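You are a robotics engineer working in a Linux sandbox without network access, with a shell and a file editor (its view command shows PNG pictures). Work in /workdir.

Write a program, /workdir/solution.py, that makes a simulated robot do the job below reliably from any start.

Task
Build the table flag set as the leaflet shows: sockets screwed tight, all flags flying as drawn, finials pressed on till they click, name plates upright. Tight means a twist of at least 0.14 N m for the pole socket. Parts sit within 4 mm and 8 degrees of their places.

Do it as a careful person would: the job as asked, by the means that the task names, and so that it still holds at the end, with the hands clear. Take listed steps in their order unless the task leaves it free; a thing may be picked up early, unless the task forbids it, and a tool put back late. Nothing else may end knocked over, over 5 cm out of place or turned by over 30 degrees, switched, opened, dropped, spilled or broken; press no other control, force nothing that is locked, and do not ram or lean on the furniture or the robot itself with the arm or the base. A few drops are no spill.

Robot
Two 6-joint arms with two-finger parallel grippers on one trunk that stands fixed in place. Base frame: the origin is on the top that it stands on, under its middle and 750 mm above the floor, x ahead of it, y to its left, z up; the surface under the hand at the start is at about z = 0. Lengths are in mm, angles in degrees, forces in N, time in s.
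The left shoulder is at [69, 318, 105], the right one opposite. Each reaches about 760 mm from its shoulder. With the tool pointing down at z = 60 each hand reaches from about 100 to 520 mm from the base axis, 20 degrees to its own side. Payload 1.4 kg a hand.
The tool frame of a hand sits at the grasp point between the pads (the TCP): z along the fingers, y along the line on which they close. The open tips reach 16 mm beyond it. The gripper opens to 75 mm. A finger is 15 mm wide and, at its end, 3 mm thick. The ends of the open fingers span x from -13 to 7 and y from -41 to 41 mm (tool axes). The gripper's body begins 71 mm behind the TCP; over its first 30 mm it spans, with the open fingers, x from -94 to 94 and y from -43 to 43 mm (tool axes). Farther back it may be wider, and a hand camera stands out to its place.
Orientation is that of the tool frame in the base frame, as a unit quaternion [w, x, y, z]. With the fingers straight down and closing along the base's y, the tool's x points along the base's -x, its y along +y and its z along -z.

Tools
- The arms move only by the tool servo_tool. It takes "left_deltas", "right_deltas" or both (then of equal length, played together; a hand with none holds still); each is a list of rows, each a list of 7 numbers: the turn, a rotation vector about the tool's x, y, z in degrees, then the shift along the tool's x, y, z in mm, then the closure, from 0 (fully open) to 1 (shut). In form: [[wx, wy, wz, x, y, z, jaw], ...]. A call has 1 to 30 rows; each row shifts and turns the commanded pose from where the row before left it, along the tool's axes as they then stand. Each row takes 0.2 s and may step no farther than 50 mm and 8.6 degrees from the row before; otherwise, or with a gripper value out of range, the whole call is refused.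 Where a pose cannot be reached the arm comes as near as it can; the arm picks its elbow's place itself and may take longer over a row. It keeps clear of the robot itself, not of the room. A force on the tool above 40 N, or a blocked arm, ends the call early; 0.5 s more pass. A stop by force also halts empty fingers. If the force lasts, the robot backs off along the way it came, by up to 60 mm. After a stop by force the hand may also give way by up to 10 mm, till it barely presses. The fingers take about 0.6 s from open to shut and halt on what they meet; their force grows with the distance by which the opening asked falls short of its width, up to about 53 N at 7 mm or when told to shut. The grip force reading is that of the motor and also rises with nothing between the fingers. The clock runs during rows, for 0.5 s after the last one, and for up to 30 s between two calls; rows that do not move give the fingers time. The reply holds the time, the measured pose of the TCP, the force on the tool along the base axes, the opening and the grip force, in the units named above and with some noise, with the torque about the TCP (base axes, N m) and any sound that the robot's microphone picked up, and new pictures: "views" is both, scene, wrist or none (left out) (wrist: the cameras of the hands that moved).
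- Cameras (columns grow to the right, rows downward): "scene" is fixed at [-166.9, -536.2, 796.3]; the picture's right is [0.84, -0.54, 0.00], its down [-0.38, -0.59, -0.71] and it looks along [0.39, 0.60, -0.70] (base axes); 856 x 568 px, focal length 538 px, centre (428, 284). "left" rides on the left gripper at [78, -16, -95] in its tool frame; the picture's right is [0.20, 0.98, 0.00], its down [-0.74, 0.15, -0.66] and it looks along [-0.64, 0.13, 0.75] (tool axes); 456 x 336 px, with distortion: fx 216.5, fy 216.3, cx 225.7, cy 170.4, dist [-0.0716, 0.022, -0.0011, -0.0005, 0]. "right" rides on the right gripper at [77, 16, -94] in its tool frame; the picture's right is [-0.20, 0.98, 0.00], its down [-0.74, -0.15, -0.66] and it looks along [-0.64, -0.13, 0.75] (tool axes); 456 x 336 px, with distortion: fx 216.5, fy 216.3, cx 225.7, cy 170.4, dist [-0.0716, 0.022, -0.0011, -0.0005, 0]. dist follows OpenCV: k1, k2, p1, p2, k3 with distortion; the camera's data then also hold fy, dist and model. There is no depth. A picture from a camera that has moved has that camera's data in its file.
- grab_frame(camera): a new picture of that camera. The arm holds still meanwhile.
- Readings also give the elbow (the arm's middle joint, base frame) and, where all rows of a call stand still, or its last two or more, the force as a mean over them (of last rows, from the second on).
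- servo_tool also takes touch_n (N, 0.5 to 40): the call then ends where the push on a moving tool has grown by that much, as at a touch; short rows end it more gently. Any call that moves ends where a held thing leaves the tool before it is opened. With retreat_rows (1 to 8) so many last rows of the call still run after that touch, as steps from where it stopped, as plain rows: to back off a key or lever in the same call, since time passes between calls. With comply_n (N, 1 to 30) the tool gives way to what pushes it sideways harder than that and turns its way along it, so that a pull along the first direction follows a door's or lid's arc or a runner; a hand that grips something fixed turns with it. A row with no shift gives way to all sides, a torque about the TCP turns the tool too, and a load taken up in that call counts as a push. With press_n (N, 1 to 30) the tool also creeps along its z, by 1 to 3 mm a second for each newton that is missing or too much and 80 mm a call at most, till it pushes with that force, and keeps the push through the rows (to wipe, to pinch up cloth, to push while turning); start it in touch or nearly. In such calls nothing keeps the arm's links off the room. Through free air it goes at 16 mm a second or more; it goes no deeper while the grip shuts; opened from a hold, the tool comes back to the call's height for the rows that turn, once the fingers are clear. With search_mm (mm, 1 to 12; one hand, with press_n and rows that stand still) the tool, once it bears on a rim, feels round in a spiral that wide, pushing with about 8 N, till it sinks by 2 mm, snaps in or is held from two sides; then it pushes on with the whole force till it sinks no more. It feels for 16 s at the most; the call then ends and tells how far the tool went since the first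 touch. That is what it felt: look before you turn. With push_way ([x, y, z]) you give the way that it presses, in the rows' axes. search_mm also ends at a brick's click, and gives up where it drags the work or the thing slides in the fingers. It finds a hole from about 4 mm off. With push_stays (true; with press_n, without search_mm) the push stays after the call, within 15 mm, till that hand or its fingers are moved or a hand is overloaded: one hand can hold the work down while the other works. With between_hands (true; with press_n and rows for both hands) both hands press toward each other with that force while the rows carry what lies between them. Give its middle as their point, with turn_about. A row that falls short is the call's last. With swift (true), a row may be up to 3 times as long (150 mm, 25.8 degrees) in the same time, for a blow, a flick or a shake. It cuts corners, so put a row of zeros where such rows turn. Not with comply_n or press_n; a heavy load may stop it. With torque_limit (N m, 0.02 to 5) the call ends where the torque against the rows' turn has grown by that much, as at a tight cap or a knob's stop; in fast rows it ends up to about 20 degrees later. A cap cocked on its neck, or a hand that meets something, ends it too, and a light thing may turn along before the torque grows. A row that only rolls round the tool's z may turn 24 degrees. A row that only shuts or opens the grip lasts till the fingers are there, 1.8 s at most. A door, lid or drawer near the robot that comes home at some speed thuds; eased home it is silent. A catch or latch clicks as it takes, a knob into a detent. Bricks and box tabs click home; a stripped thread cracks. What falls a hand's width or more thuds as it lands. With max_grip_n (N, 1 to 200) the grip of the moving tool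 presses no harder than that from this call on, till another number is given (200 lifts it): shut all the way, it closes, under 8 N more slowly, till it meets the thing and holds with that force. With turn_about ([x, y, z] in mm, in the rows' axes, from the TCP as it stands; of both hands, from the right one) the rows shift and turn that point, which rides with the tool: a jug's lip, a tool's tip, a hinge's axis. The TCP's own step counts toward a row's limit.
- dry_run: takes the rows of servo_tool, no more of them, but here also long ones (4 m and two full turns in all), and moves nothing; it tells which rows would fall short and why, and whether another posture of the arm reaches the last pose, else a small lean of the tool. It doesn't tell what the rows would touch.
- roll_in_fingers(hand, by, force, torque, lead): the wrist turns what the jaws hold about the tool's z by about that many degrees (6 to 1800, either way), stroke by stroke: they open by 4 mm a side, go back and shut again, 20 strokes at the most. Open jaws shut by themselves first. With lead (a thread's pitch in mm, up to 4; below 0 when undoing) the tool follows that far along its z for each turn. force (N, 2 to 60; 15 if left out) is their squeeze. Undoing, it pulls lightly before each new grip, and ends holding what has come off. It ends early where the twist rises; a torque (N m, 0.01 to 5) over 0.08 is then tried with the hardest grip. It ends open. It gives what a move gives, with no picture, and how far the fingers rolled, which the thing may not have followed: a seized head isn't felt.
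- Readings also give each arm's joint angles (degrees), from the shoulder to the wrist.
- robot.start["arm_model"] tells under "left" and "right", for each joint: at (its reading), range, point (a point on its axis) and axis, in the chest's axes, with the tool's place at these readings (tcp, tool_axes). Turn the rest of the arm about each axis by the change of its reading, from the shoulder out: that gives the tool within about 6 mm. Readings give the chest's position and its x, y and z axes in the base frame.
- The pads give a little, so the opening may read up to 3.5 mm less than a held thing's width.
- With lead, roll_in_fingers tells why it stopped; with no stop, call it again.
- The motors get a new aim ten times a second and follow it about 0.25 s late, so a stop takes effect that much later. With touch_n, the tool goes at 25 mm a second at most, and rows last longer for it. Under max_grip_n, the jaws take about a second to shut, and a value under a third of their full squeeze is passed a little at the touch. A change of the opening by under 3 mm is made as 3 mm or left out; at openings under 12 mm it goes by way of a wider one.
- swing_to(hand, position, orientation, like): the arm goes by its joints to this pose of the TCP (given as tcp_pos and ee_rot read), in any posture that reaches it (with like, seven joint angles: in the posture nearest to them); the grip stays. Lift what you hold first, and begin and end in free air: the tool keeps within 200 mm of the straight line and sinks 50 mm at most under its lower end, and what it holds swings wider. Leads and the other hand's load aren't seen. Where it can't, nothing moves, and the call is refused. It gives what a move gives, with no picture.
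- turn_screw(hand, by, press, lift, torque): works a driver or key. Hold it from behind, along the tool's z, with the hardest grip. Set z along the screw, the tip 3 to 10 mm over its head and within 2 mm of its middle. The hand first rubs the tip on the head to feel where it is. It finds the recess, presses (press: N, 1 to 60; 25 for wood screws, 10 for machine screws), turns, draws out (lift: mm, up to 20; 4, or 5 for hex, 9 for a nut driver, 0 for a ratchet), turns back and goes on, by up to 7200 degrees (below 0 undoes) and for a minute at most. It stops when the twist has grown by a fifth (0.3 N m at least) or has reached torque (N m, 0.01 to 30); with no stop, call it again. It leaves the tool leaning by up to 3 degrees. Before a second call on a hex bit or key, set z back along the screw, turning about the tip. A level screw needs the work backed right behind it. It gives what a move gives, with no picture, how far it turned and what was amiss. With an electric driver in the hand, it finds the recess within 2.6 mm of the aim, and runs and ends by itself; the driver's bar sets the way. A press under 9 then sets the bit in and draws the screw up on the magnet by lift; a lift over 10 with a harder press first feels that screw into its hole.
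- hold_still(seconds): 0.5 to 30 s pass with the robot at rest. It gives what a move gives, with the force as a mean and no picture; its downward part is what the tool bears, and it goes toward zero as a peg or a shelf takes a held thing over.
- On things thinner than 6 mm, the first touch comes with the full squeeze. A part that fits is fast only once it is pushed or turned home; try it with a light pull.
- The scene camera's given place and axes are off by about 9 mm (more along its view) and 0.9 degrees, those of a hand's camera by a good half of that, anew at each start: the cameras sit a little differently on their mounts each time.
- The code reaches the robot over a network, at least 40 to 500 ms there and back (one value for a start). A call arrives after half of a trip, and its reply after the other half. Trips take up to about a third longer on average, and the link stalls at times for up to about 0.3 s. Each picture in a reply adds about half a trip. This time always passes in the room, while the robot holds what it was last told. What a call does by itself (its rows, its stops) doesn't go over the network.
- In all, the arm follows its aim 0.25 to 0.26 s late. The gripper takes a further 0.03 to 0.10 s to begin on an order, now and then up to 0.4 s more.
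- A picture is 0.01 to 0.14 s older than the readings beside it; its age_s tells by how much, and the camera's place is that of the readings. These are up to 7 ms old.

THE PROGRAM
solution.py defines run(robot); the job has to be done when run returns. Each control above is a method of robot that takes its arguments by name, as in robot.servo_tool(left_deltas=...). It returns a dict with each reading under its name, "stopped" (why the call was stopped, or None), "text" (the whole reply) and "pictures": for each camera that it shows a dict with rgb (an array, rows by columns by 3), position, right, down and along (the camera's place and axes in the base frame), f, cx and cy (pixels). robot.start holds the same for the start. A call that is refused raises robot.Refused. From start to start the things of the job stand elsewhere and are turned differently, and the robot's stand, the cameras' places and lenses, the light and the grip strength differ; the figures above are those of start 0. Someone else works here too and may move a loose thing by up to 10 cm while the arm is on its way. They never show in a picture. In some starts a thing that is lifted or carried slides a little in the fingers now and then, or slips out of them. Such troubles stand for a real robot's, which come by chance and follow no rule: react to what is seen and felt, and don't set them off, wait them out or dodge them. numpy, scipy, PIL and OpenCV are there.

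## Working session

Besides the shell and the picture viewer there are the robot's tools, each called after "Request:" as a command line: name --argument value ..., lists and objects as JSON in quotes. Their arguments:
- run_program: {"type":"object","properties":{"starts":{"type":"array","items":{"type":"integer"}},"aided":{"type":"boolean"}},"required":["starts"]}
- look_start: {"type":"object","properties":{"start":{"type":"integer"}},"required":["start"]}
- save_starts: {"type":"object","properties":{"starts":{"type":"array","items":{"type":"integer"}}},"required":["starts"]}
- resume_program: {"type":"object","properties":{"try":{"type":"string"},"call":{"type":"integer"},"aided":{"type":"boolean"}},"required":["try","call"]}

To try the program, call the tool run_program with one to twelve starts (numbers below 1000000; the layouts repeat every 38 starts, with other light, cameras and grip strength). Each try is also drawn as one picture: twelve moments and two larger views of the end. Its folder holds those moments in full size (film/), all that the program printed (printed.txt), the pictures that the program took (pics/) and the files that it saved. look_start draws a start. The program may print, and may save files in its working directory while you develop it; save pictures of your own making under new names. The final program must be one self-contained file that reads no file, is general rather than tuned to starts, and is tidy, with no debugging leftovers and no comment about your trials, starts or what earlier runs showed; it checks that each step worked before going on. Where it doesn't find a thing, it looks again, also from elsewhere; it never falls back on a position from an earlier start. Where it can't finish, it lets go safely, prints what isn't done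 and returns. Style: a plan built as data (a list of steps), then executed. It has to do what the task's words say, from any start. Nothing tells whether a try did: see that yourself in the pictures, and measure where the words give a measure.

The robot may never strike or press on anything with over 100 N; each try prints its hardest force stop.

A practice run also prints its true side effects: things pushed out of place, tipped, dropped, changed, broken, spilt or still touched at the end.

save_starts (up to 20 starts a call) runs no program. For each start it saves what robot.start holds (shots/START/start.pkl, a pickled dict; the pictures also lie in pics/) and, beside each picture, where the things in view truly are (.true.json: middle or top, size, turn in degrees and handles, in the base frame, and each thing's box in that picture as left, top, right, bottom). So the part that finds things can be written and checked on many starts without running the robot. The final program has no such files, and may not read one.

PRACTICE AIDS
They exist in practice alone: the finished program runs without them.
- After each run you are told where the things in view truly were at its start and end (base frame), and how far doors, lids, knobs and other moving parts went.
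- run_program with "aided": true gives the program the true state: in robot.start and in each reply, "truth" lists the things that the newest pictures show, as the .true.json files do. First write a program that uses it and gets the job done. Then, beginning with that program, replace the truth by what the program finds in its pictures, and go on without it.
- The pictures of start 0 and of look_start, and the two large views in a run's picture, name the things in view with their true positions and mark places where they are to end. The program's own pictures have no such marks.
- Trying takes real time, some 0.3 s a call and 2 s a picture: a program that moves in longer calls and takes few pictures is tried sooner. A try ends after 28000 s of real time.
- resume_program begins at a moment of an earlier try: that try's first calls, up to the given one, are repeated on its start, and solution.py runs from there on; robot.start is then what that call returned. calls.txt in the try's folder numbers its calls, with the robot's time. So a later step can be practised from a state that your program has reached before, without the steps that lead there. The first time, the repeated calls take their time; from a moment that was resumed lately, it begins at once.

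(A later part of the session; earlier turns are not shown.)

```bash
cd /workdir && cat ed.py && python - <<'EOF'
from ed import *
between('o_poles','def foot_marks(','class PoleInsertion','''def foot_slide(view, empty, pole, lowest):
    """How far up a pole has slid: its foot is where the view ceases to look like the steel above and looks as the empty one does."""
    slides = np.arange(lowest, 25, 0.5)
    heights = slides - 3.3 * np.tan(np.arcsin(abs(unit(view.camera[:3, 3] - pole[:3, 3]) @ pole[:3, Z])))
    pixels = np.concatenate([along_poles(view, pole[None], heights, out) for out in (-2, -1, 0, 1, 2)])
    here, there = (np.float32(sample(each.rgb, pixels)) for each in (view, empty))
    steel = np.median(here[:, slides > 12], 1)[:, None]
    votes = np.clip((length(here - there) - 0.7 * length(here - steel)) / (0.12 * (length(here) + 60)), -1, 1) * sample(view.open, pixels) / 255
    return slides[(np.cumsum(votes.mean(0)[::-1])[::-1] - (slides / 4) ** 2 / 2).argmax()]


''')
sub('o_poles','''        self.empty.camera = view.camera
        return [each.moved(socket @ inverse(fit.pose), 0.2) for each in (view, self.empty)]''','''        view = view.moved(socket @ inverse(fit.pose), 0.2)
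        return view, view.showing(self.empty)''')
sub('o_poles','''        arm, before, slides = self.arm, self.part.pose, np.arange(-15, 25, 0.5)''','''        arm, before = self.arm, self.part.pose''')
sub('o_poles','''        marks = foot_marks(view, empty, pole, slides) + foot_marks(empty, view, self.tool_aside @ inverse(arm.tool) @ pole, slides)
        self.part.pose = twist(untwist(pole @ shift(z=slides[(marks - (slides / 5) ** 2 / 2).argmax()])))''','''        self.part.pose = twist(untwist(pole @ shift(z=foot_slide(view, empty, pole, np.clip(-self.place(pole)[Z], -12, -2)))))''')
sub('o_poles','''self.socket, self.watcher, self.empty, self.tool_aside = cell.mounted[SOCKET, k], cell.other(self.arm), None, None''','''self.socket, self.watcher, self.empty = cell.mounted[SOCKET, k], cell.other(self.arm), None''')
sub('o_poles','''                self.tool_aside = arm.tool
''','')
sub('o_poles','''        pole = self.part.pose
        with contextlib.suppress(Unseen):
            pole = self.seen_pole(*self.side_view()) if self.empty else pole
        astray = carry(inverse(pole), [self.socket.at(0, 0, SOCKET.size[Z])])[0, :2]
        print("    pole astray", astray)
        return length(astray) < 6.5''','''        pole, pictures = self.part.pose, None
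        with contextlib.suppress(Unseen):
            if self.empty:
                views = self.side_view()
                pole, pictures = self.seen_pole(*views), views
        mouth = carry(inverse(pole), [self.socket.at(0, 0, SOCKET.size[Z])])[0]
        gap = foot_slide(*pictures, pole @ shift(z=mouth[Z] + 2), 0) if pictures else 0
        print("    pole astray", mouth, "gap", gap)
        return length(mouth[:2]) < 6.5 and gap < 4''')
sub('d_vision','''    def votes(self, colour, pixels):''','''    def showing(self, earlier):
        """The same view with an earlier picture from nearly the same place, warped and brightened to cover this one."""
        here, there = (cv2.cvtColor(each.rgb, cv2.COLOR_RGB2GRAY) for each in (self, earlier))
        points = cv2.goodFeaturesToTrack(here, 300, 0.002, 6, mask=self.open)
        tracked = cv2.calcOpticalFlowPyrLK(here, there, points, None, winSize=(13, 13), maxLevel=2)[0]
        warp = cv2.findHomography(tracked, points, cv2.RANSAC, 0.6)[0] if len(points) > 20 else None
        rgb = earlier.rgb if warp is None else cv2.warpPerspective(earlier.rgb, warp, FRAME, flags=cv2.INTER_CUBIC, borderMode=cv2.BORDER_REPLICATE)
        other = copy.copy(self)
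        other.rgb, other.maps = np.float32(rgb * np.median(((self.rgb + 5.0) / (rgb + 5.0))[self.open > 0], 0)), {}
        return other

    def votes(self, colour, pixels):''')
EOF
cat > t90.py <<'EOF'
from t88 import *
errs=[]
for d in D:
    if d['true']>20: continue
    v,e=pair(d); e2=v.showing(e); row=[]
    for off in (0,-4,-8,5):
        p=d['seen']@shift(z=off); row.append(foot_slide(v,e2,p,np.clip(-(d['true']+off),-12,-2))+off)
    g=foot_slide(v,e2,d['seen']@shift(z=-d['true']+2),0)
    errs.append(row)
    if max(map(abs,row))>3 or (d['true']>8 and g<4): print(d['run'][-2:],d['call'],d['true'],row,g)
errs=np.array(errs); print(len(errs),errs.mean(0),errs.std(0))
EOF
python t90.py; grep -h "pole astray\|^    peck" runs/041_start7[378]/out.txt | grep -B1 astray | cut -c1-140 | head -40
```

```text
def sub(f,a,b):
    p='/workdir/src/'+f+'.py'; s=open(p).read(); assert s.count(a)==1,(f,s.count(a),a); open(p,'w').write(s.replace(a,b))
def between(f,a,b,new):
    """replace from the start of a up to (not including) b"""
    p='/workdir/src/'+f+'.py'; s=open(p).read(); assert s.count(a)==1,(f,s.count(a),a); i=s.index(a); j=s.index(b,i+1) if b else len(s); open(p,'w').write(s[:i]+new+s[j:])
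67 909 4.0 [0.5, 0.5, -7.0, 0.5] 2.5
68 503 20.0 [-6.5, -6.5, -6.5, 9.5] 11.0
101 [ 0.04  0.05 -0.05  0.3 ] [1.09 1.08 1.27 1.22]
    peck [0. 0.] above [ 0.38 -0.36  2.78] reached [  0.05   0.02 -12.19] [  0.05   0.02 -12.19] [-0.2  0.7  2.3]
    pole astray [-0.27  0.26]
    pole astray [-0.16  0.22]
    peck [0. 0.] above [-0.16  0.44  2.67] reached [ -0.64   1.19 -11.25] [ -0.64   1.19 -11.25] [0.5 0.1 1.3]
    pole astray [-0.85 -1.08]
    pole astray [-1.6  -1.66]
    peck [0. 0.] above [0.01 0.15 3.06] reached [  0.46  -0.17 -11.42] [  0.46  -0.17 -11.42] [-0.3  0.6  2.5]
    pole astray [ 0.55 -0.49]
    pole astray [-0.11 -0.02]
--
    peck [0. 0.] above [0.43 0.08 2.9 ] reached [ -0.59   0.07 -10.49] [ -0.59   0.07 -10.49] [0.2 0.4 2. ]
    pole astray [ 0.36 -0.53]
    pole astray [ 0.77 -0.12]
--
    peck [1.25 0.  ] above [ 0.85 -0.37  2.89] reached [ 0.3  -0.63 -4.3 ] [ -0.06  -0.4  -10.88] [-0.4  1.2  2. ]
    pole astray [-1.47  0.13]
    pole astray [-1.73  0.15]
    peck [0. 0.] above [0.38 0.09 3.38] reached [ -1.33   0.15 -13.22] [ -1.33   0.15 -13.22] [1.9 0.3 2.2]
    pole astray [-0.65 -1.56]
    pole astray [-0.14 -0.69]
--
    peck [0. 0.] above [-1.63 -0.75  3.63] reached [ -1.71  -0.92 -10.77] [ -1.71  -0.92 -10.77] [ 0.1 -1.   1.1]
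    pole astray [-1.13 -1.42]
    pole astray [-0.99 -0.49]
    peck [0. 0.] above [0.01 0.71 4.51] reached [-1.18  0.62 -9.97] [-1.18  0.62 -9.97] [-0.5 -0.6  2.2]
    pole astray [-0.07 -1.51]
    pole astray [ 1.34 -2.94]
    peck [0. 0.] above [1.1  0.06 4.82] reached [ 0.69  0.3  -9.65] [ 0.69  0.3  -9.65] [ 0.  -0.1  1.7]
    pole astray [0.7  0.68]
    pole astray [ 0.5  -1.44]
```

```bash
cd /workdir && cat src/r_plates.py; ./seg.sh 041_start63 907 40 170; ./seg.sh 041_start63 929 50 170 | tail -42
```

```text
# ---------------------------------------------------------------- name plates

PLATE_GRIPS = Grips(PLATES[0], 3.8, 18, 45, lambda x, height, tilt, depth: (x / 25) ** 2 + (tilt / 50) ** 2,
                    (-28, -14, 0, 14, 28), [25], (0, 180), np.arange(-80, 81, 10), [8])
PLATE_SEATED = 22.0
DIP = 7.0  # degrees by which a plate's first corner goes ahead
LEVELLING = ((2, DIP), (2, 4), (2, 1), (1, -1, 2), (1, -1, -2), (0, 0))  # mm on toward the slot's end, degrees of dip and of yaw


def plate_errand(cell, plate, k):
    back, half_turn = grid((0, 3, 5.5, 8, 11), (0, 180))
    goals = seat(cell, SLOTS[k], SLOT_TOP) @ turn(X, back) @ shift(z=PLATE_SEATED - SLOT_TOP) @ turn(Z, half_turn)

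    def move(arm, grips, grasps, costs):
        return cheapest_move(cell, arm, plate, grips, grasps, costs, goals, (back / 6) ** 2, LIFT)

    return Errand(plate, (PLATE_GRIPS,), LIFT, move)


def stand_plate(cell, k):
    """Dips one corner of a name plate into its slot, slides it to the slot's end, and lowers the other corner."""
    if (PLATES[k], k) in cell.mounted:
        return check_seat(cell, PLATES[k], k)
    plate = cell.all(PLATES[k])[0]
    if not next_move(cell, plate_errand(cell, plate, k), plate, 0):
        fly_flag(cell, 2 * k, 15, 50)  # its cloth may be in the hand's way; the last step swings it home
    move = fetch(cell, PLATES[k], plate_errand, k)
    arm, level = move.arm, inverse(cell.base.pose) @ move.goal
    corner = np.sign((arm.grasp @ arm.build.camera)[X, 3]) * np.array([45, 0, 0])

    def dipped(along, angle, yaw=0):
        return cell.base.pose @ level @ shift(*corner + along * unit(corner)) @ turn(Z, yaw) @ turn(Y, np.sign(corner[X]) * angle) @ shift(*-corner)

    move.goal = dipped(-8, DIP)
    Insertion(cell, move, cell.base, SLOT_TOP - PLATE_SEATED, (5, 1.3), 6).run()
    level = level @ shift(y=carry(inverse(dipped(0, 0)) @ plate.pose, [corner])[0, Y])
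    for slide in (6, 10, 13):
        push(arm, 0, shift(z=3) @ dipped(slide, DIP) @ arm.grasp)
        end = (carry(inverse(dipped(0, 0)) @ plate.pose, [corner])[0] - corner) @ unit(corner)
        print("    slid", slide, end, offset(arm.tool, dipped(0, 0) @ arm.grasp))
        for along, *angles in LEVELLING:
            push(arm, 7, dipped(end + along, *angles) @ arm.grasp, max_grip_n=20)
            print("    pushed to", (along, *angles), offset(arm.tool, dipped(0, 0) @ arm.grasp), arm.width)
        proud = arm.tool[2, 3] - (dipped(0, 0) @ arm.grasp)[2, 3]
        if proud < 1:
            break
    if proud > 3:
        raise Trouble(f"the {plate.kind.name} doesn't go down into its slot")
    push(arm, 0)
    let_go(arm)
    plate.pose, cell.mounted[plate.kind, k] = seat(cell, SLOTS[k], PLATE_SEATED), plate
    withdraw(arm)
    check_seat(cell, plate.kind, k, arm.look())
== ck 907 clock 2627 cpu 128 next 0 stand the China plate in its slot
## stand the China plate in its slot 0
flag seen 0.68 0.82 [ 2.44 0.96 -1.09 -0.15 3.06 0.03]
push left 0.02137652060782106 20.0 24
pushed [ 0.39 -1.47 -0.65 -0.04 -0.19 0.21]
flag seen 0.78 0.85 [ 3.21 0.7 -0.6 -1.32 3.49 48.66]
China plate scores 0.71 0.86 (known 0.71 0.86), 1.3 mm from where it was, lean 3
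TROUBLE at call 929 []
stand the China plate in its slot: no way is found to move the China plate
== ck 929 clock 2694 cpu 130 next 0 stand the Germany plate in its slot
## stand the Germany plate in its slot 0
Germany plate scores 0.89 0.89 (known 0.89 0.89), 4.1 mm from where it was, lean 3
move: right cost 4.2 w 3.8 grasp at [-4.91 0. 31.73] tilt 20 goal [133.3 102.31 21.9 ] lean 8
confirmed 0.76 0.76 [-0.04 0.69 0.1 0.97 0.15 -0.18]
flag board seen 0.87 0.93 [0.89 0.44 0.29] [-0.24 0.04 -0.14]
pick miss [-0.66 0.1 -0.61 -0.11 0.28 0.05]
in hand: width 3.1 support 0.93 n 37 [ 0.28 -0.35 0.69 -0.13 0.21 -0.44] [0.63 0.22 0.92 0.27 1.31 0.26]
flag board seen 0.89 0.98 [1.6 0.26 0.65] [-0.24 0.01 -0.26]
move: right cost 3.2 w 3.8 grasp at [-5.75 0.3 30.01] tilt 20 goal [133.3 102.31 21.9 ] lean 8
in hand: width 3.1 support 0.99 n 37 [-0.08 0.17 -0.54 0.11 -1.92 0.35] [0.62 0.21 0.91 0.26 1.19 0.26]
base seen 0.18 0.85 [ 0.71 -0.72 0.38] [-0.27 -0.2 -0.12]
in hand: width 3.1 support 1.00 n 37 [ 0. 0.05 -0.05 0.09 -0.01 0.05] [0.59 0.21 0.93 0.26 1.18 0.25]
base seen 0.09 0.79 [2.16 0.1 0.77] [ 0.23 0.13 -0.35]
peck [0. 0.] above [-0.05 0.01 2.55] reached [ 0.1 0.03 -7.7 ] [ 0.1 0.03 -7.7 ] [-1. 2.7 2.4]
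slid 6 -3.6857476869727606 [-1.44 0.61 5.27 3.27 -7.45 0.56]
pushed to (2, 7.0) [-0.99 0.36 3. 3.16 -6.58 0.59] 3.5
pushed to (2, 4) [ 1.81 0.69 1.54 2.01 -4.72 0.13] 3.5
pushed to (2, 1) [ 2.03 0.83 1.84 0.71 -2.12 -0.17] 3.5
pushed to (1, -1, 2) [ 2.15 1.16 1.79 -0.27 0.13 0.53] 3.5
pushed to (1, -1, -2) [ 2.44 1.15 1.96 -0.13 0.29 -0.76] 3.5
pushed to (0, 0) [ 2.02 1.14 1.83 0.18 0.22 -0.18] 3.5
slid 10 2.9521855466601608 [-7.2 -2.13 5.04 3.06 -7.07 0.76]
pushed to (2, 7.0) [-7.37 -2.06 2.37 2.94 -6.57 0.81] 3.5
pushed to (2, 4) [-3.95 -2.05 0.1 1.66 -4.82 0.09] 3.5
pushed to (2, 1) [-4.06 -1.87 0.3 0.58 -1.87 -0.13] 3.5
pushed to (1, -1, 2) [-3.53 -1.45 0.4 -0.32 -0.04 0.84] 3.5
pushed to (1, -1, -2) [-3.21 -1.38 0.45 -0.15 -0.1 -0.57] 3.5
pushed to (0, 0) [-3.26 -1.31 0.63 -0.1 -0.1 -0.26] 3.5
base seen 0.36 0.85 [-1.71 -0.02 -0.14] [-0.07 0.07 0.44]
base seen 0.57 0.93 [-1.05 0.49 -2.56] [ 0.39 -0.01 -0.08]
flag board seen 0.89 0.98 [1.6 0.26 0.65] [-0.24 0.01 -0.26]
move: right cost 3.2 w 3.8 grasp at [-5.75 0.3 30.01] tilt 20 goal [133.3 102.31 21.9 ] lean 8
in hand: width 3.1 support 0.99 n 37 [-0.08 0.17 -0.54 0.11 -1.92 0.35] [0.62 0.21 0.91 0.26 1.19 0.26]
base seen 0.18 0.85 [ 0.71 -0.72 0.38] [-0.27 -0.2 -0.12]
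in hand: width 3.1 support 1.00 n 37 [ 0. 0.05 -0.05 0.09 -0.01 0.05] [0.59 0.21 0.93 0.26 1.18 0.25]
base seen 0.09 0.79 [2.16 0.1 0.77] [ 0.23 0.13 -0.35]
peck [0. 0.] above [-0.05 0.01 2.55] reached [ 0.1 0.03 -7.7 ] [ 0.1 0.03 -7.7 ] [-1. 2.7 2.4]
slid 6 -3.6857476869727606 [-1.44 0.61 5.27 3.27 -7.45 0.56]
pushed to (2, 7.0) [-0.99 0.36 3. 3.16 -6.58 0.59] 3.5
pushed to (2, 4) [ 1.81 0.69 1.54 2.01 -4.72 0.13] 3.5
pushed to (2, 1) [ 2.03 0.83 1.84 0.71 -2.12 -0.17] 3.5
pushed to (1, -1, 2) [ 2.15 1.16 1.79 -0.27 0.13 0.53] 3.5
pushed to (1, -1, -2) [ 2.44 1.15 1.96 -0.13 0.29 -0.76] 3.5
pushed to (0, 0) [ 2.02 1.14 1.83 0.18 0.22 -0.18] 3.5
slid 10 2.9521855466601608 [-7.2 -2.13 5.04 3.06 -7.07 0.76]
pushed to (2, 7.0) [-7.37 -2.06 2.37 2.94 -6.57 0.81] 3.5
pushed to (2, 4) [-3.95 -2.05 0.1 1.66 -4.82 0.09] 3.5
pushed to (2, 1) [-4.06 -1.87 0.3 0.58 -1.87 -0.13] 3.5
pushed to (1, -1, 2) [-3.53 -1.45 0.4 -0.32 -0.04 0.84] 3.5
pushed to (1, -1, -2) [-3.21 -1.38 0.45 -0.15 -0.1 -0.57] 3.5
pushed to (0, 0) [-3.26 -1.31 0.63 -0.1 -0.1 -0.26] 3.5
base seen 0.36 0.85 [-1.71 -0.02 -0.14] [-0.07 0.07 0.44]
base seen 0.57 0.93 [-1.05 0.49 -2.56] [ 0.39 -0.01 -0.08]
seat support 0.90
in seat? Germany plate 1.6532696283286334 [ 0.22 -0.12 -0.58]
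== ck 974 clock 2810 cpu 132 next 0 stand the China plate in its slot
## stand the China plate in its slot 1
flag seen 0.53 0.85 [ 3.08 1.2 -2.07 -1.48 3.46 47.85]
China plate scores 0.73 0.99 (known 0.61 0.69), 4.5 mm from where it was, lean 5
TROUBLE at call 984 []
stand the China plate in its slot: no way is found to move the China plate
== ck 984 clock 2841 cpu 133 next 0 stand the China plate in its slot
## stand the China plate in its slot 2
flag seen 0.66 0.73 [ 3.74 1.25 -1.31 -1.16 3.63 48.13]
China plate scores 0.64 0.91 (known 0.64 0.91), 0.8 mm from where it was, lean 2
TROUBLE at call 994 []
stand the China plate in its slot: no way is found to move the China plate
== ck 994 clock 2876 cpu 134 next 0 stand the China plate in its slot
## stand the China plate in its slot 3
flag seen 0.73 0.77 [ 3.83 1.3 -1.16 -1.73 3.59 47.98]
China plate scores 0.70 0.97 (known 0.70 0.97), 1.1 mm from where it was, lean 8
TROUBLE at call 1004 []
```

```bash
cd /workdir && cat src/j_moves.py src/k_stock.py src/s_plan.py
```

```text
# ---------------------------------------------------------------- choosing how to hold and move a part

APPROACH = 40.0  # the straight last stretch to a grip, along the fingers
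NEEDED = 4.0  # the least room for the hand at its work; the fingertips may come nearer


class Grips:
    """The ways to hold a kind of part: the tool's poses in the part's frame, and what each costs.

    In the given frame, the pads meet the part at (x, 0, height), depth beyond the TCP, and the tool leans by tilt
    from z toward a heading. The fingers are sent press farther, till they touch what the part lies on; a part that
    rolls may turn round its z as they shut."""

    def __init__(self, kind, width, opening, force, cost, xs, heights, headings, tilts, depths, frame=np.eye(4), press=0.0, rolls=False):
        self.kind, self.width, self.opening, self.force, self.press, self.rolls = kind, width, opening, force, press, rolls
        x, height, tilt, depth = grid(xs, heights, tilts, depths)
        self.tools, self.costs, free = np.zeros((0, 4, 4)), np.zeros(0), None
        for towards in headings:
            tools = frame @ shift(x, 0, height) @ turn(Z, towards) @ turn(Y, 180 - tilt) @ shift(0.3 * (TIP - depth), 0, -depth)
            if free is None or abs(kind.size[X] - kind.size[Y]) > 1:
                free = self.fitting(tools)
            self.tools = np.concatenate([self.tools, tools[free]])
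            self.costs = np.concatenate([self.costs, (cost(x, height, tilt, depth) + np.zeros(len(x)))[free]])

    def fitting(self, tools):
        """At which of the tool poses nothing but the pads meets the part."""
        part, free = Thing(self.kind, np.eye(4)), np.ones(len(tools), bool)
        for gap, back in ((self.width, 0), (self.opening, 0), (self.opening, 12), (self.opening, 30)):
            balls = moved_balls(tools[free] @ shift(z=-back), gripper_balls(1, gap))
            room = part.distance(balls[..., :3].reshape(-1, 3)).reshape(balls.shape[:2]) - balls[..., 3]
            free[free] = (room.min(1) > -0.45) & (room[:, 2 * len(FINGER_BALLS):].min(1) > 5)
        return free


def both_ways(angles):
    return np.outer((1, -1), angles).ravel()


def overhang(tilt, depth):
    """How far a fingertip reaches past the middle of a rod that crosses the pad at that tilt and depth."""
    return (TIP - depth) * np.abs(np.sin(np.radians(tilt))) + 5.7 * np.abs(np.cos(np.radians(tilt)))


@dataclass
class Move:
    cost: float
    arm: Arm
    grips: Grips
    grasp: np.ndarray
    goal: np.ndarray
    resting: np.ndarray = None  # how the thing will lie, if the goal is only a stop on the table


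def work_hand(arm, opening):
    """The gripper's balls as it opens for a grip, shrunk toward the tips by what these may come nearer."""
    balls = gripper_balls(arm.side, opening)
    balls[:, 3] -= np.interp(balls[:, 2], (-30, 5), (0, NEEDED - 0.3))
    return balls


def reach_costs(arm, tools, rise):
    """What it costs to come near the joints' limits at these tool poses, on the way in and above them."""
    postures = arm.solve(np.array([tools, tools @ shift(z=-APPROACH), shift(z=rise) @ tools]))
    leeway, elbow = arm.leeway(postures).min(0), np.nan_to_num(postures[..., 2]).min(0)
    return np.where((leeway > 2.5) & (elbow > 37), 2 * ramp(leeway, 16, 2) ** 2 + 5 * ramp(elbow, 70, 37) ** 2, np.inf)


def push_costs(arm, tools, force):
    """What it costs in the wrist's strain to push down with a force at these tool poses."""
    postures = np.nan_to_num(arm.solve(tools))
    strain = arm.push_offset(postures, force)
    return np.where(arm.leeway(postures + strain) > 0, (np.abs(strain).max(-1) / 20) ** 2, np.inf)


def room_costs(space, tools, rise):
    """What it costs to come near the things round about at these tool poses, on the way in and above them."""
    costs = np.zeros(len(tools))
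    for T in (tools, tools @ shift(z=-APPROACH / 2), tools @ shift(z=-APPROACH), shift(z=rise / 2) @ tools, shift(z=rise) @ tools):
        alive = np.flatnonzero(np.isfinite(costs))
        if len(alive):
            room = space.clearance(np.nan_to_num(space.arm.solve(T[alive])))
            costs[alive] = np.maximum(costs[alive], np.where(room > 1.5, 3 * ramp(room, 16, NEEDED) ** 2 + 6 * ramp(room, NEEDED, 1.5), np.inf))
    return costs


def above_table(tools, hand):
    return (tools[:, 2, :3] @ hand[:, :3].T + tools[:, 2, 3:] - hand[:, 3]).min(1) > NEEDED - 1


def likeness_to(tools, earlier):
    """For each pose of the tool, to how many of some earlier ones it comes near."""
    return sum(np.exp(-length(tools[:, :3, 3] - tool[:3, 3]) / 40 - length(tools[:, :3, Z] - tool[:3, Z]) / 0.5) for tool in earlier)


def pick_options(cell, arm, thing, grips, rise, skip=()):
    """The grips, cheapest first, by which an arm can take a thing and lift it by rise, with their costs."""
    sunk = -gap_to_things(moved_balls(thing.pose, np.pad(thing.kind.corners, ((0, 0), (0, 1)))), cell.all(POLE_BOARD, FLAG_BOARD, LEADS))
    tools, hand = shift(z=np.clip(sunk, 0, 3)) @ thing.pose @ grips.tools, work_hand(arm, grips.opening)
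    alive = np.flatnonzero((np.abs(tools[:, 2, Y]) < 0.55) & (tools[:, 2, Z] < 0.2) & above_table(tools, hand))
    costs = grips.costs[alive] + reach_costs(arm, tools[alive], rise) + 8 * tools[alive, 2, Y] ** 2
    costs += 7 * likeness_to(tools[alive], thing.missed)
    alive, costs = cheap_first(alive, costs, 900)
    alive, costs = cheap_first(alive, costs + room_costs(cell.space(arm, hand, [thing, *skip]), tools[alive], rise), 400)
    return grips.tools[alive], costs


def cheapest_move(cell, arm, thing, grips, grasps, costs, goals, goal_costs, rise, skip=(), force=0):
    """The best pair of one of the grasps and one of the goals, where the thing comes down from rise above it."""
    if not len(grasps) or not len(goals):
        return None
    goal, grasp = grid(np.arange(len(goals)), np.arange(len(grasps)))
    totals = costs[grasp] + (goal_costs + np.zeros(len(goals)))[goal]
    order, space, best = np.argsort(totals, kind="stable"), cell.space(arm, work_hand(arm, grips.opening), [thing, *skip]), None
    for pairs in np.array_split(order, len(order) // 3000 + 1):
        if best is not None and totals[pairs[0]] > best.cost - 0.3:
            break
        pairs = pairs[above_table(goals[goal[pairs]] @ grasps[grasp[pairs]], space.hand)]
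        tools = goals[goal[pairs]] @ grasps[grasp[pairs]]
        sums = totals[pairs] + reach_costs(arm, tools, rise) + (push_costs(arm, tools, force) if force else 0) + 4 * likeness_to(tools, thing.failed)
        pairs, sums = cheap_first(pairs, sums, 600)
        for first in range(0, len(pairs), 100):
            if best is not None and sums[first] > best.cost - 0.3:
                break
            batch = pairs[first:first + 100]
            tools = goals[goal[batch]] @ grasps[grasp[batch]]
            full = sums[first:first + 100] + room_costs(space, tools, rise)
            if force:
                strained = arm.solve(tools) + arm.push_offset(arm.solve(tools), force)
                full[space.gaps(strained)[:, 1] < 0] = np.inf
            if full.min() < (np.inf if best is None else best.cost):
                best = Move(full.min(), arm, grips, grasps[grasp[batch[full.argmin()]]], goals[goal[batch[full.argmin()]]])
    return best


def cheapest(moves):
    return min((move for move in moves if move is not None), key=lambda move: move.cost, default=None)


def all_round(at, step=15):
    """A pose, turned to every heading about its own z."""
    return at @ turn(Z, np.arange(0, 360, step))


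def squared_up(T):
    """The pose of a round part, turned about its own z till its y is level and its x points down."""
    return T @ turn(Z, np.degrees(np.arctan2(-T[2, Y], -T[2, X])))


# ---------------------------------------------------------------- taking stock

TABLE = np.array([(0, -750), (580, 750)])


def look_again(cell, point, views, distance=230):
    """One more view of a point, from a side that the given views don't have, if a camera can get there."""
    try:
        cell.views.append(cell.look_at(point, distance, apart_from=views))
        return cell.views[-1:]
    except Trouble as trouble:
        print(trouble)
        return []


def find_for_sure(cell, kind, count, low, high):
    """So many things of a kind. Where they don't show clearly, the hands look closer, and then all over the area."""
    spots = [np.array([x, y, 10]) for x in np.linspace(low[0], high[0], 4)[1:-1] for y in np.arange(low[1] + 80, high[1], 160)]
    checked, extra = [], []
    for _ in range(len(spots) + 2 * count + 2):
        found = search(kind, cell.views, low, high, cell.others(), count)
        doubtful = [thing.middle() for thing in found if thing.score < SURE]
        if len(found) == count and not doubtful:
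            return found
        fresh = [spot for spot in doubtful if sum(length(spot - old) < 40 for old in checked) < 2] or spots
        if not fresh:
            break
        checked.append(fresh.pop(0))
        extra += look_again(cell, checked[-1], extra[-1:] + best_views(cell.views, checked[-1], 20, 2))
    if len(found) < count or found[-1].score < 0.25:
        raise Trouble(f"not every {kind.name} is to be seen")
    return found


def furnish_boards(cell, boards):
    """Tells the two boards apart by what stands on them, and adds them with their poles and plates."""
    def dressed(board, half_turn, kind, loads, places):
        stand = Thing(kind, board.pose @ turn(Z, half_turn), board.score)
        starts = [stand.pose @ shift(x, y, BOARD_TOP) for x, y in places]
        return [stand] + [fit_thing(load, start, best_views(cell.views, carry(start, [load.middle])[0], 40, 7), [stand], (2,) * 6, (5, 3, 2))
                          for load, start in zip(loads, starts)]

    for kind, loads, places in ((FLAG_BOARD, PLATES, RACKS), (POLE_BOARD, (POLE,) * 3, HOLDERS)):
        board, things = max(((board, dressed(board, half_turn, kind, loads, places)) for board in boards for half_turn in (0, 180)),
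                            key=lambda choice: sum(thing.score for thing in choice[1]))
        boards.remove(board)
        cell.things += things


def survey(cell):
    """Calibrates the arms, and finds what stands round the work."""
    points = cell.calibrate()
    cell.things += [*find_leaflet(points), *find_tray(cell.views), *find_leads(cell.views)]


def take_stock(cell):
    cell.things = [MAST, *FEET, UNSEEN, *cell.all(LEAFLET, TRAY, LEADS)]
    cell.things += find_for_sure(cell, BASE, 1, *TABLE)
    flags = []
    for _ in FLAGS:
        rest = [kind for kind in FLAGS if kind not in [flag.kind for flag in flags]]
        flags += sorted((flag for kind in rest for flag in search(kind, cell.views, *TABLE, cell.others() + flags)), key=lambda flag: flag.score)[-1:]
    cell.things += flags
    furnish_boards(cell, find_for_sure(cell, BOARD, 2, *TABLE))
    cell.change_frame(levelling(cell.all(BASE, POLE_BOARD, FLAG_BOARD)), cell.others(MAST, *FEET))
    cell.things.remove(UNSEEN)
    cell.bare = bare_table(cell.views)
    middle = cell.all(POLE_BOARD)[0].pose[:2, 3]
    for kind in (SOCKET, FINIAL):
        cell.things += find_for_sure(cell, kind, 3, middle - 250, middle + 250)
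    for kind in FLAGS:
        if not any(flag.score > 0.7 * SURE for flag in cell.all(kind)):
            cell.things = cell.others(*cell.all(kind))
            middle = cell.all(FLAG_BOARD)[0].pose[:2, 3]
            cell.things += find_for_sure(cell, kind, 1, middle - 300, middle + 300)
    cell.views = []


# ---------------------------------------------------------------- the plan

@dataclass(eq=False)
class Step:
    """One piece of the job, and the kind of part and the place that it is about.

    Stages come in the leaflet's order; within a stage, the order is free."""
    stage: int
    text: str
    action: callable
    kind: Kind = None
    place: int = None
    done: bool = False
    troubles: int = 0


def make_plan():
    places = list(enumerate(("China", "office", "Germany")))
    return [Step(0, "look round", survey),
            Step(1, "find the parts", take_stock),
            Step(2, "pull apart any flags that are stuck together", untangle_flags),
            *(Step(3, f"screw the {name} socket tight", fit_socket, SOCKET, k) for k, name in places),
            *(Step(4, f"stand the {name} pole in its socket", place_pole, POLE, k) for k, name in places),
            *(Step(5, f"fly the {name} flag", fit_flag, FLAGS[k], k) for k, name in places[::-1]),
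            *(Step(6, f"press on the {name} finial", press_finial, FINIAL, k) for k, name in places),
            *(Step(7, f"stand the {kind.name} in its slot", stand_plate, kind, k) for k, kind in enumerate(PLATES)),
            Step(8, "check that all flags still fly as drawn", check_flags)]


MOST_TROUBLES = 6


def attempt(robot, text, action, *arguments):
    """Does something, and tells whether it worked."""
    try:
        action(*arguments)
        return True
    except (Trouble, robot.Refused, ArithmeticError, LookupError, ValueError) as trouble:
        print(f"{text}: {trouble}")
        return False


def back_off(cell, arm):
    """Takes a hand out of its work, the way it came, and sees what it still holds."""
    tight = cell.space(arm).clearance(arm.joints)[0] < 8
    if arm.held is not None and gripping(arm):
        if tight:
            arm.glide(shift(z=np.clip(arm.arrived[2, 3] - arm.tool[2, 3], 12, 100)) @ arm.tool, 4)
    elif tight:
        if arm.held is None and arm.opening == 0 and arm.width > 3:
            let_go(arm)
        withdraw(arm, 30)
    if arm.held is not None:
        check_grip(arm)


def recover(cell, afresh):
    """Gets ready for another try after trouble; to begin afresh, the hands put down what they hold."""
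    cell.busy, cell.zones = None, []
    for arm in cell.arms:
        attempt(cell.robot, "back off", back_off, cell, arm)
    for thing in list(cell.lost):
        seats = [place for place, part in cell.mounted.items() if part is thing]
        attempt(cell.robot, f"find the {thing.kind.name}", *((check_seat, cell, *seats[0]) if seats else (find_again, cell, thing)))
    cell.lost.clear()
    for arm in cell.arms:
        if arm.held is not None and afresh(arm.held):
            attempt(cell.robot, "put the part down", put_away, cell, arm)


def open_steps(cell, steps):
    """The steps still to do, the next one first. A part that has left its seat opens its step again."""
    held = [arm.held.kind for arm in cell.arms if arm.held]
    return sorted((step for step in steps if not step.done or step.kind and (step.kind, step.place) not in cell.mounted),
                  key=lambda step: (step.stage, step.kind not in held, step.troubles))


def carry_out(cell, steps):
    while (step := next(iter(open_steps(cell, steps)), None)) and step.troubles < MOST_TROUBLES:
        cell.troubles = step.troubles
        step.done = attempt(cell.robot, step.text, step.action, cell, *[step.place] * bool(step.kind))
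        if not step.done:
            step.troubles += 1
            recover(cell, lambda part: step.troubles % 2 == 0 and part.kind in (SOCKET, FINIAL, *FLAGS))


def clear_hands(cell):
    recover(cell, lambda part: True)
    for arm in cell.arms:
        attempt(cell.robot, "park", cell.park, arm)


def run(robot):
    cell, steps = Cell(robot), make_plan()
    carry_out(cell, steps)
    clear_hands(cell)
    left = [step.text for step in open_steps(cell, steps)]
    print("not done: " + "; ".join(left) if left else "the flag set is built")
```

```bash
cd /workdir && sed -n 1,290p src/l_handling.py
```

```text
# ---------------------------------------------------------------- finding a part again

def look_round(cell, point, distance, count, views=(), **options):
    """The given views of a point and so many more, each from another side."""
    views = list(views)
    for _ in range(count):
        views.append(cell.look_at(point, distance, apart_from=views, **options))
    return views


def alike(one, other, kind):
    """Whether two poses of a kind of thing are about the same."""
    axis = [kind.middle, kind.middle + (0, 0, 15), kind.middle + (15 * (kind.size[X] > kind.size[Y] + 1), 0, 0)]
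    return length(carry(one, axis) - carry(other, axis)).max() < 6


def carrier(cell, thing):
    """The board that a thing stands or lies on, if any."""
    feet = carry(thing.pose, thing.kind.corners)
    return next((board for board in cell.all(POLE_BOARD, FLAG_BOARD) if board is not thing and board.distance(feet).min() < 3), None)


def locate(cell, thing):
    """Finds a thing afresh from near, and gives the views. If it is not where it was, the hands look ever farther round."""
    kind, others, board = thing.kind, cell.others(thing), carrier(cell, thing)
    for _ in range(3):
        spot, views, reach = thing.middle(), [], 10 + 0.4 * kind.size.max()
        for count in (2, 1, 1):
            views = look_round(cell, spot, 150 + 0.4 * kind.size.max(), count, views, skip=[thing])
            known = fit_thing(kind, thing.pose, views, others)
            racked = kind in (POLE, *PLATES) and known.support > 0.6
            found = [known] + ([] if racked else search(kind, views, spot - reach, spot + reach, others))
            if not any(seen.support > 0.75 for seen in found):
                found += second_opinions(max(found, key=Thing.merit), views, others)
            best = max(found, key=lambda seen: seen.merit() + 0.06 * (seen is known))
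            print(f"    {kind.name} scores {best.score:.2f} {best.support:.2f} (known {known.score:.2f} {known.support:.2f}), {length(best.middle() - spot):.1f} mm from where it was, lean {lean(best.pose):.0f}")
            if best.score < 0.2 or best.support > 0.7 and (len(views) > 2 or best.score > SURE and alike(best.pose, thing.pose, kind)):
                break
        if (best.score > 0.6 * SURE and kind.colours or best.support > 0.6) and length(best.middle() - spot) < 2 * reach:
            reversed_pole = kind is POLE and best.pose[:3, Z] @ thing.pose[:3, Z] < -0.5  # its ends look all but alike
            thing.pose, thing.score = best.pose @ (shift(z=kind.size[Z] + 3.4) @ turn(X, 180) if reversed_pole else np.eye(4)), best.score
            if kind is FLAGS[0]:
                thing.pose = stars_up(thing, [view.without(cell.all(*FLAGS[1:])) for view in views])
            return views
        print(f"the {kind.name} is not where it was")
        if board and not kind.colours:
            find_again(cell, board)
            board = None
            continue
        cell.views = look_round(cell, spot, 290, 2)
        found = search(kind, cell.views + views, spot - 170, spot + 170, others)
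        if not found or found[0].score < 0.6 * SURE:
            cell.things = others
            try:
                found = find_for_sure(cell, kind, 1, *TABLE)
            finally:
                cell.things = others + [thing]
        thing.pose, cell.views = found[0].pose, []
    raise Trouble(f"the {kind.name} doesn't show clearly")


def move_along(cell, stand, to):
    """Sets the base or a board to a new pose, with all that is on it."""
    change = twist(untwist(to @ inverse(stand.pose)))
    load = cell.mounted.values() if stand is cell.base else [thing for thing in cell.loose(*PARTS) if carrier(cell, thing) is stand]
    for thing in (stand, *load):
        thing.pose = change @ thing.pose


def find_again(cell, stand):
    """Looks for the base or a board that has been moved; a board is taken to have turned the least that its outline allows."""
    known = stand.pose
    try:
        locate(cell, stand)
    finally:
        found, stand.pose = stand.pose, known
    half_turn = 180 * (stand is not cell.base and abs(wrap(heading(found) - heading(known))) > 90)
    move_along(cell, stand, found @ turn(Z, half_turn))


def sight_stand(cell, stand, views, point):
    """The base or a board as the views show it near a point."""
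    def fitted(aside):
        return fit_thing(stand.kind, shift(*stand.pose[:2, 3]) @ turn(Z, heading(stand.pose)) @ shift(*aside), views, cell.others(stand),
                         (3, 3, 0.8, 0.15, 0.15, 0.6), (6, 4, 3, 2), carry(inverse(stand.pose), [point])[0])

    seen = fitted((0, 0))
    if seen.support < 0.75:
        other = max(map(fitted, ((-7, 0), (7, 0), (-15, 0), (15, 0), (0, -7), (0, 7))), key=lambda seen: np.nan_to_num(seen.support))
        seen = other if other.support > seen.support + 0.1 else seen
    print(f"    {stand.kind.name} seen {seen.score:.2f} {seen.support:.2f}", carry(seen.pose @ inverse(stand.pose), [point])[0] - point, offset(seen.pose, stand.pose)[3:])
    return seen


def confirm(cell, thing, view, views):
    """Checks in a new view that a thing is still where the older views showed it, and refines its pose."""
    slack, others = (1.5, 1.5, 1.5, 3, 3, 3), cell.others(thing)
    seen = fit_thing(thing.kind, thing.pose, [view], others, slack, (4, 3, 2))
    before = thing.pose
    if seen.support < (0.3 if cell.troubles else 0.42) and seen.score < 0.8 * min(thing.score, SURE):
        raise Trouble(f"the {thing.kind.name} has moved ({seen.score:.2f} {seen.support:.2f})")
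    thing.pose = fit_thing(thing.kind, thing.pose, [view, *views], others, slack, (3, 2, 2)).pose
    print(f"    confirmed {seen.score:.2f} {seen.support:.2f}", offset(thing.pose, before))


# ---------------------------------------------------------------- taking and setting down

def gripping(arm):
    return max(arm.grips.width - (4.5 if arm.grips.width > 6 else 2.6), 0.25) < arm.width < arm.grips.width + 2.5


def check_grip(arm):
    """Looks how the held thing sits between the pads, and gives the picture."""
    view, thing = arm.look().moved(np.eye(4), 0.05), arm.held
    if arm.width < min(arm.grips.width / 5, 1.5):
        arm.held, thing.pose = None, shift(z=12 - thing.middle()[Z]) @ thing.pose
        raise Trouble(f"the {thing.kind.name} is not between the fingers")
    if thing.kind is not POLE:  # the camera looks along a pole, and can't tell how it leans
        fit_grasp(arm, [view])
    return view


def likely_turns(kind, start, views, angles):
    """The two turns of a pose about its own z, well apart, that go best with the colours in the views."""
    poses = start @ turn(Z, angles)
    scores = agreement(kind, poses, views)
    return [poses[scores.argmax()], poses[np.where(np.abs(wrap(angles - angles[scores.argmax()])) > 14, scores, -9).argmax()]]


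def fit_grasp(arm, views):
    """Sets the held thing to where the views show it, and tells how well they do."""
    kind, before, rolls = arm.held.kind, inverse(arm.grasp), arm.grips.rolls
    frame = turn(Y, -np.degrees(np.arctan2(before[X, Z], before[Z, Z])))  # y along the closing line, z along the part
    pivot = carry(arm.grasp, [(-2, 0, 7)])[0] * (not rolls, not rolls, 1)
    views = [view.moved(frame @ inverse(arm.tool), view.sway) for view in views]

    def fitted(start, prior, loose=1.0, aside=np.zeros(6)):
        slack = np.array((1.2 * loose, 0.4, 1.2 * loose, 1, 2.5 * loose, 5 if rolls else 1))
        start = nudge(start @ shift(*pivot), aside) @ shift(*-pivot)
        return fit_outline(kind.drawn, start, views, slack, reaches=(4, 3, 2, 2), prior=prior, pivot=pivot)

    starts = [frame @ before]
    if rolls:
        starts += likely_turns(kind, starts[0], views, np.arange(-60, 61, 3))
    prior = frame @ inverse(arm.taken)
    fits = [fitted(start, prior @ turn(Z, rolls * heading(inverse(prior) @ start))) for start in starts]
    best = max(fits, key=lambda fit: fit.support * ramp(fit.count, 0, fits[0].count + 1) + 0.03 * (fit is fits[0]))
    start = best.pose
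    if best.support < 0.75:
        slides = np.concatenate([np.column_stack(grid((-4, 0, 4), [0], (-8, -4, 0, 4, 8), [0], (-10, 0, 10), [0])),
                                 np.column_stack(grid((-3, 3), [0], (-3, 3), [0], range(30, 331, 25), [0]))])
        slid = max((fitted(start, None, 2, slide) for slide in slides), key=lambda fit: fit.support * min(fit.count / max(best.count, 1), 1))
        if slid.support > best.support + 0.12:
            print(f"the {kind.name} has slid in the fingers ({best.support:.2f})")
            best, arm.taken = slid, inverse(slid.pose) @ frame
    print(f"    in hand: width {arm.width:.1f} support {best.support:.2f} n {best.count}", offset(best.pose @ shift(*pivot), frame @ before @ shift(*pivot)), best.spread)
    arm.grasp = twist(untwist(inverse(best.pose) @ frame))
    arm.held.pose = arm.tool @ inverse(arm.grasp)
    return best.support


def side_views(cell, arm, earlier):
    """Pictures of the held part's foot from the other hand, placed by where they show this hand.

    One is enough if the last of the earlier views looks at the foot from the side, too."""
    part, views = arm.held, []
    foot, hand = part.pose[:3, 3], gripper_pieces(arm.tool, arm.width)
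    solids = [Solid(carry(T, solid.corners), solid.colour) for solid, T in hand + [(solid, part.pose) for solid in part.kind.drawn]]
    slanting = earlier[-1].shows([foot - 10 * UP]) > 0.5 and unit(earlier[-1].camera[:3, 3] - foot)[Z] < 0.8
    cell.busy = arm
    try:
        for _ in range(3):
            view = cell.look_at(foot, 165, skip=[part], square_to=(earlier + views)[-1], elevation=25)
            fit = fit_outline(solids, best_shift(solids, np.eye(4), [view], 10), [view], (3, 3, 3, 0.05, 0.05, 0.05), reaches=(4, 3, 2), pivot=foot)
            print(f"    side view {fit.support:.2f} n {fit.count}", fit.pose[:3, 3], "way", unit(view.camera[:3, 3] - foot))
            views += [view.moved(inverse(fit.pose), 0.4).behind(arm)] * (fit.support > 0.4)
            if len(views) + slanting >= 2:
                break
    except Trouble as trouble:
        print(trouble)
    try:
        cell.park(cell.other(arm))
    finally:
        cell.busy = None
    return views


def close_on(arm, thing, grips, grasp):
    """Shuts the fingers on a thing that lies about as planned between them; the pads bring it into their middle."""
    arm.set_opening(0, max_grip_n=grips.force)
    arm.grips = grips
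    if not gripping(arm):
        width = arm.width
        arm.set_opening(grips.opening)
        raise Trouble(f"the fingers missed the {thing.kind.name} and shut to {width:.0f} mm")
    arm.held, arm.riders, arm.grasp = thing, {}, grasp @ twist(untwist(inverse(thing.pose @ grasp) @ arm.tool) * (1, 0, 1, 0, 1, 0))
    arm.taken = arm.grasp


def let_go(arm):
    arm.held = None
    arm.set_opening(arm.grips.opening)


def withdraw(arm, by=APPROACH):
    """Draws the hand back along its fingers, as far as its joints allow."""
    tools = arm.tool @ shift(z=np.linspace(0, -by, 9))
    arm.glide(tools[np.cumprod(arm.leeway(arm.solve(tools[1:])) > 0).sum()], 8)


def take_hold(arm, thing, move):
    """Goes the last stretch to a thing, and shuts the fingers on it."""
    tool = thing.pose @ move.grasp
    arm.glide(tool @ shift(z=-19), 8)
    arm.line_up(tool @ shift(z=-10), tool[:3, Z], 1.1)
    arm.glide(tool @ shift(z=move.grips.press), 4)
    print("    pick miss", offset(arm.tool, tool))
    if length(offset(arm.tool, tool)[3:]) > 2.2 or length(offset(arm.tool, tool)[:3]) > 9:
        raise Trouble(f"the hand doesn't get square to the {thing.kind.name}")
    close_on(arm, thing, move.grips, move.grasp)


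def pick(cell, thing, move, views, rise):
    """Takes a thing and lifts it; if its board comes up with it, both are set back."""
    arm, board = move.arm, carrier(cell, thing)
    thing.missed += (thing.pose @ move.grasp,)
    cell.go(arm, arm.solve(thing.pose @ move.grasp @ shift(z=-APPROACH)), move.grips.opening)
    view = arm.look()
    confirm(cell, thing, view, views)
    board_shows = board and sight_stand(cell, board, [view], thing.middle()).support > 0.6
    take_hold(arm, thing, move)
    taken = arm.tool
    arm.glide(shift(z=rise) @ taken, 8)
    view = check_grip(arm)
    if board_shows and sight_stand(cell, board, [view], taken[:3, 3]).support < 0.3:
        arm.glide(taken, 4)
        let_go(arm)
        cell.lost.add(board)
        raise Trouble(f"the {thing.kind.name} sticks in its {board.kind.name}")
    thing.missed = thing.missed[:-1]


def set_down(cell, move, rise):
    arm = move.arm
    cell.go(arm, arm.solve(shift(z=rise) @ move.goal @ arm.grasp))
    check_grip(arm)
    tool = move.goal @ arm.grasp
    arm.glide(shift(z=14) @ tool, 8)
    arm.line_up(shift(z=5) @ tool, -UP, 1.5, 2)
    arm.glide(tool, 3)
    print("    set down miss", offset(arm.tool, tool))
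    thing = arm.held
    let_go(arm)
    thing.pose = move.resting
    withdraw(arm)


# ---------------------------------------------------------------- pushing with a fingertip

POKES = np.array([turn(Z, towards) @ turn(Y, 180 - tilt) @ turn(Z, roll)
                  for towards in range(0, 360, 20) for tilt in (10, 20, 30, 42, 55) for roll in range(0, 360, 30)])
POKE_RISE, SHOVE = 25.0, 45.0


def touching_poses(faces, postures, dip):
    """For each posture of the shut fingers, the tool's poses as their tips touch upright faces, dipped that far below the top.

    A face's frame sits on its top edge, and its y points the way of the push."""
    tips = moved_balls(postures, SHUT_FINGERS)
    sunk = -dip - (tips[..., 2] - tips[..., 3]).min(-1)
    tips[..., 2] += sunk[:, None]
    dipped = np.sqrt(np.maximum(tips[..., 3] ** 2 - np.maximum(tips[..., 2], 0) ** 2, 0))
    along, ahead = faces[:, :3, X], faces[:, :3, Y]
    reach = np.where(dipped[..., None] > 0, tips[..., :3] @ ahead.T + dipped[..., None], -np.inf).max(1) + 0.6
    middle = np.average(tips[..., :3], 1, np.broadcast_to(dipped[..., None], tips[..., :3].shape)) @ along.T
    return pose(postures[:, None, :3, :3], faces[:, :3, 3] - middle[..., None] * along - reach[..., None] * ahead + sunk[:, None, None] * UP)


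def best_poke(space, paths, most):
    """The cost and the posture of the best of these paths of the tool; only the so many that are easiest to reach are looked at."""
    costs = (180 - lean(paths[:, 0])) / 25 + reach_costs(space.arm, paths.reshape(-1, 4, 4), POKE_RISE).reshape(paths.shape[:2]).max(1)
    paths, costs = cheap_first(paths, costs, most)
    for tools in np.swapaxes(paths, 0, 1):
        free = np.isfinite(costs)
        costs[free] += room_costs(space, tools[free], POKE_RISE) / paths.shape[1]
    return (costs.min(), pose(paths[costs.argmin(), 0, :3, :3])) if len(costs) else (np.inf, None)
```

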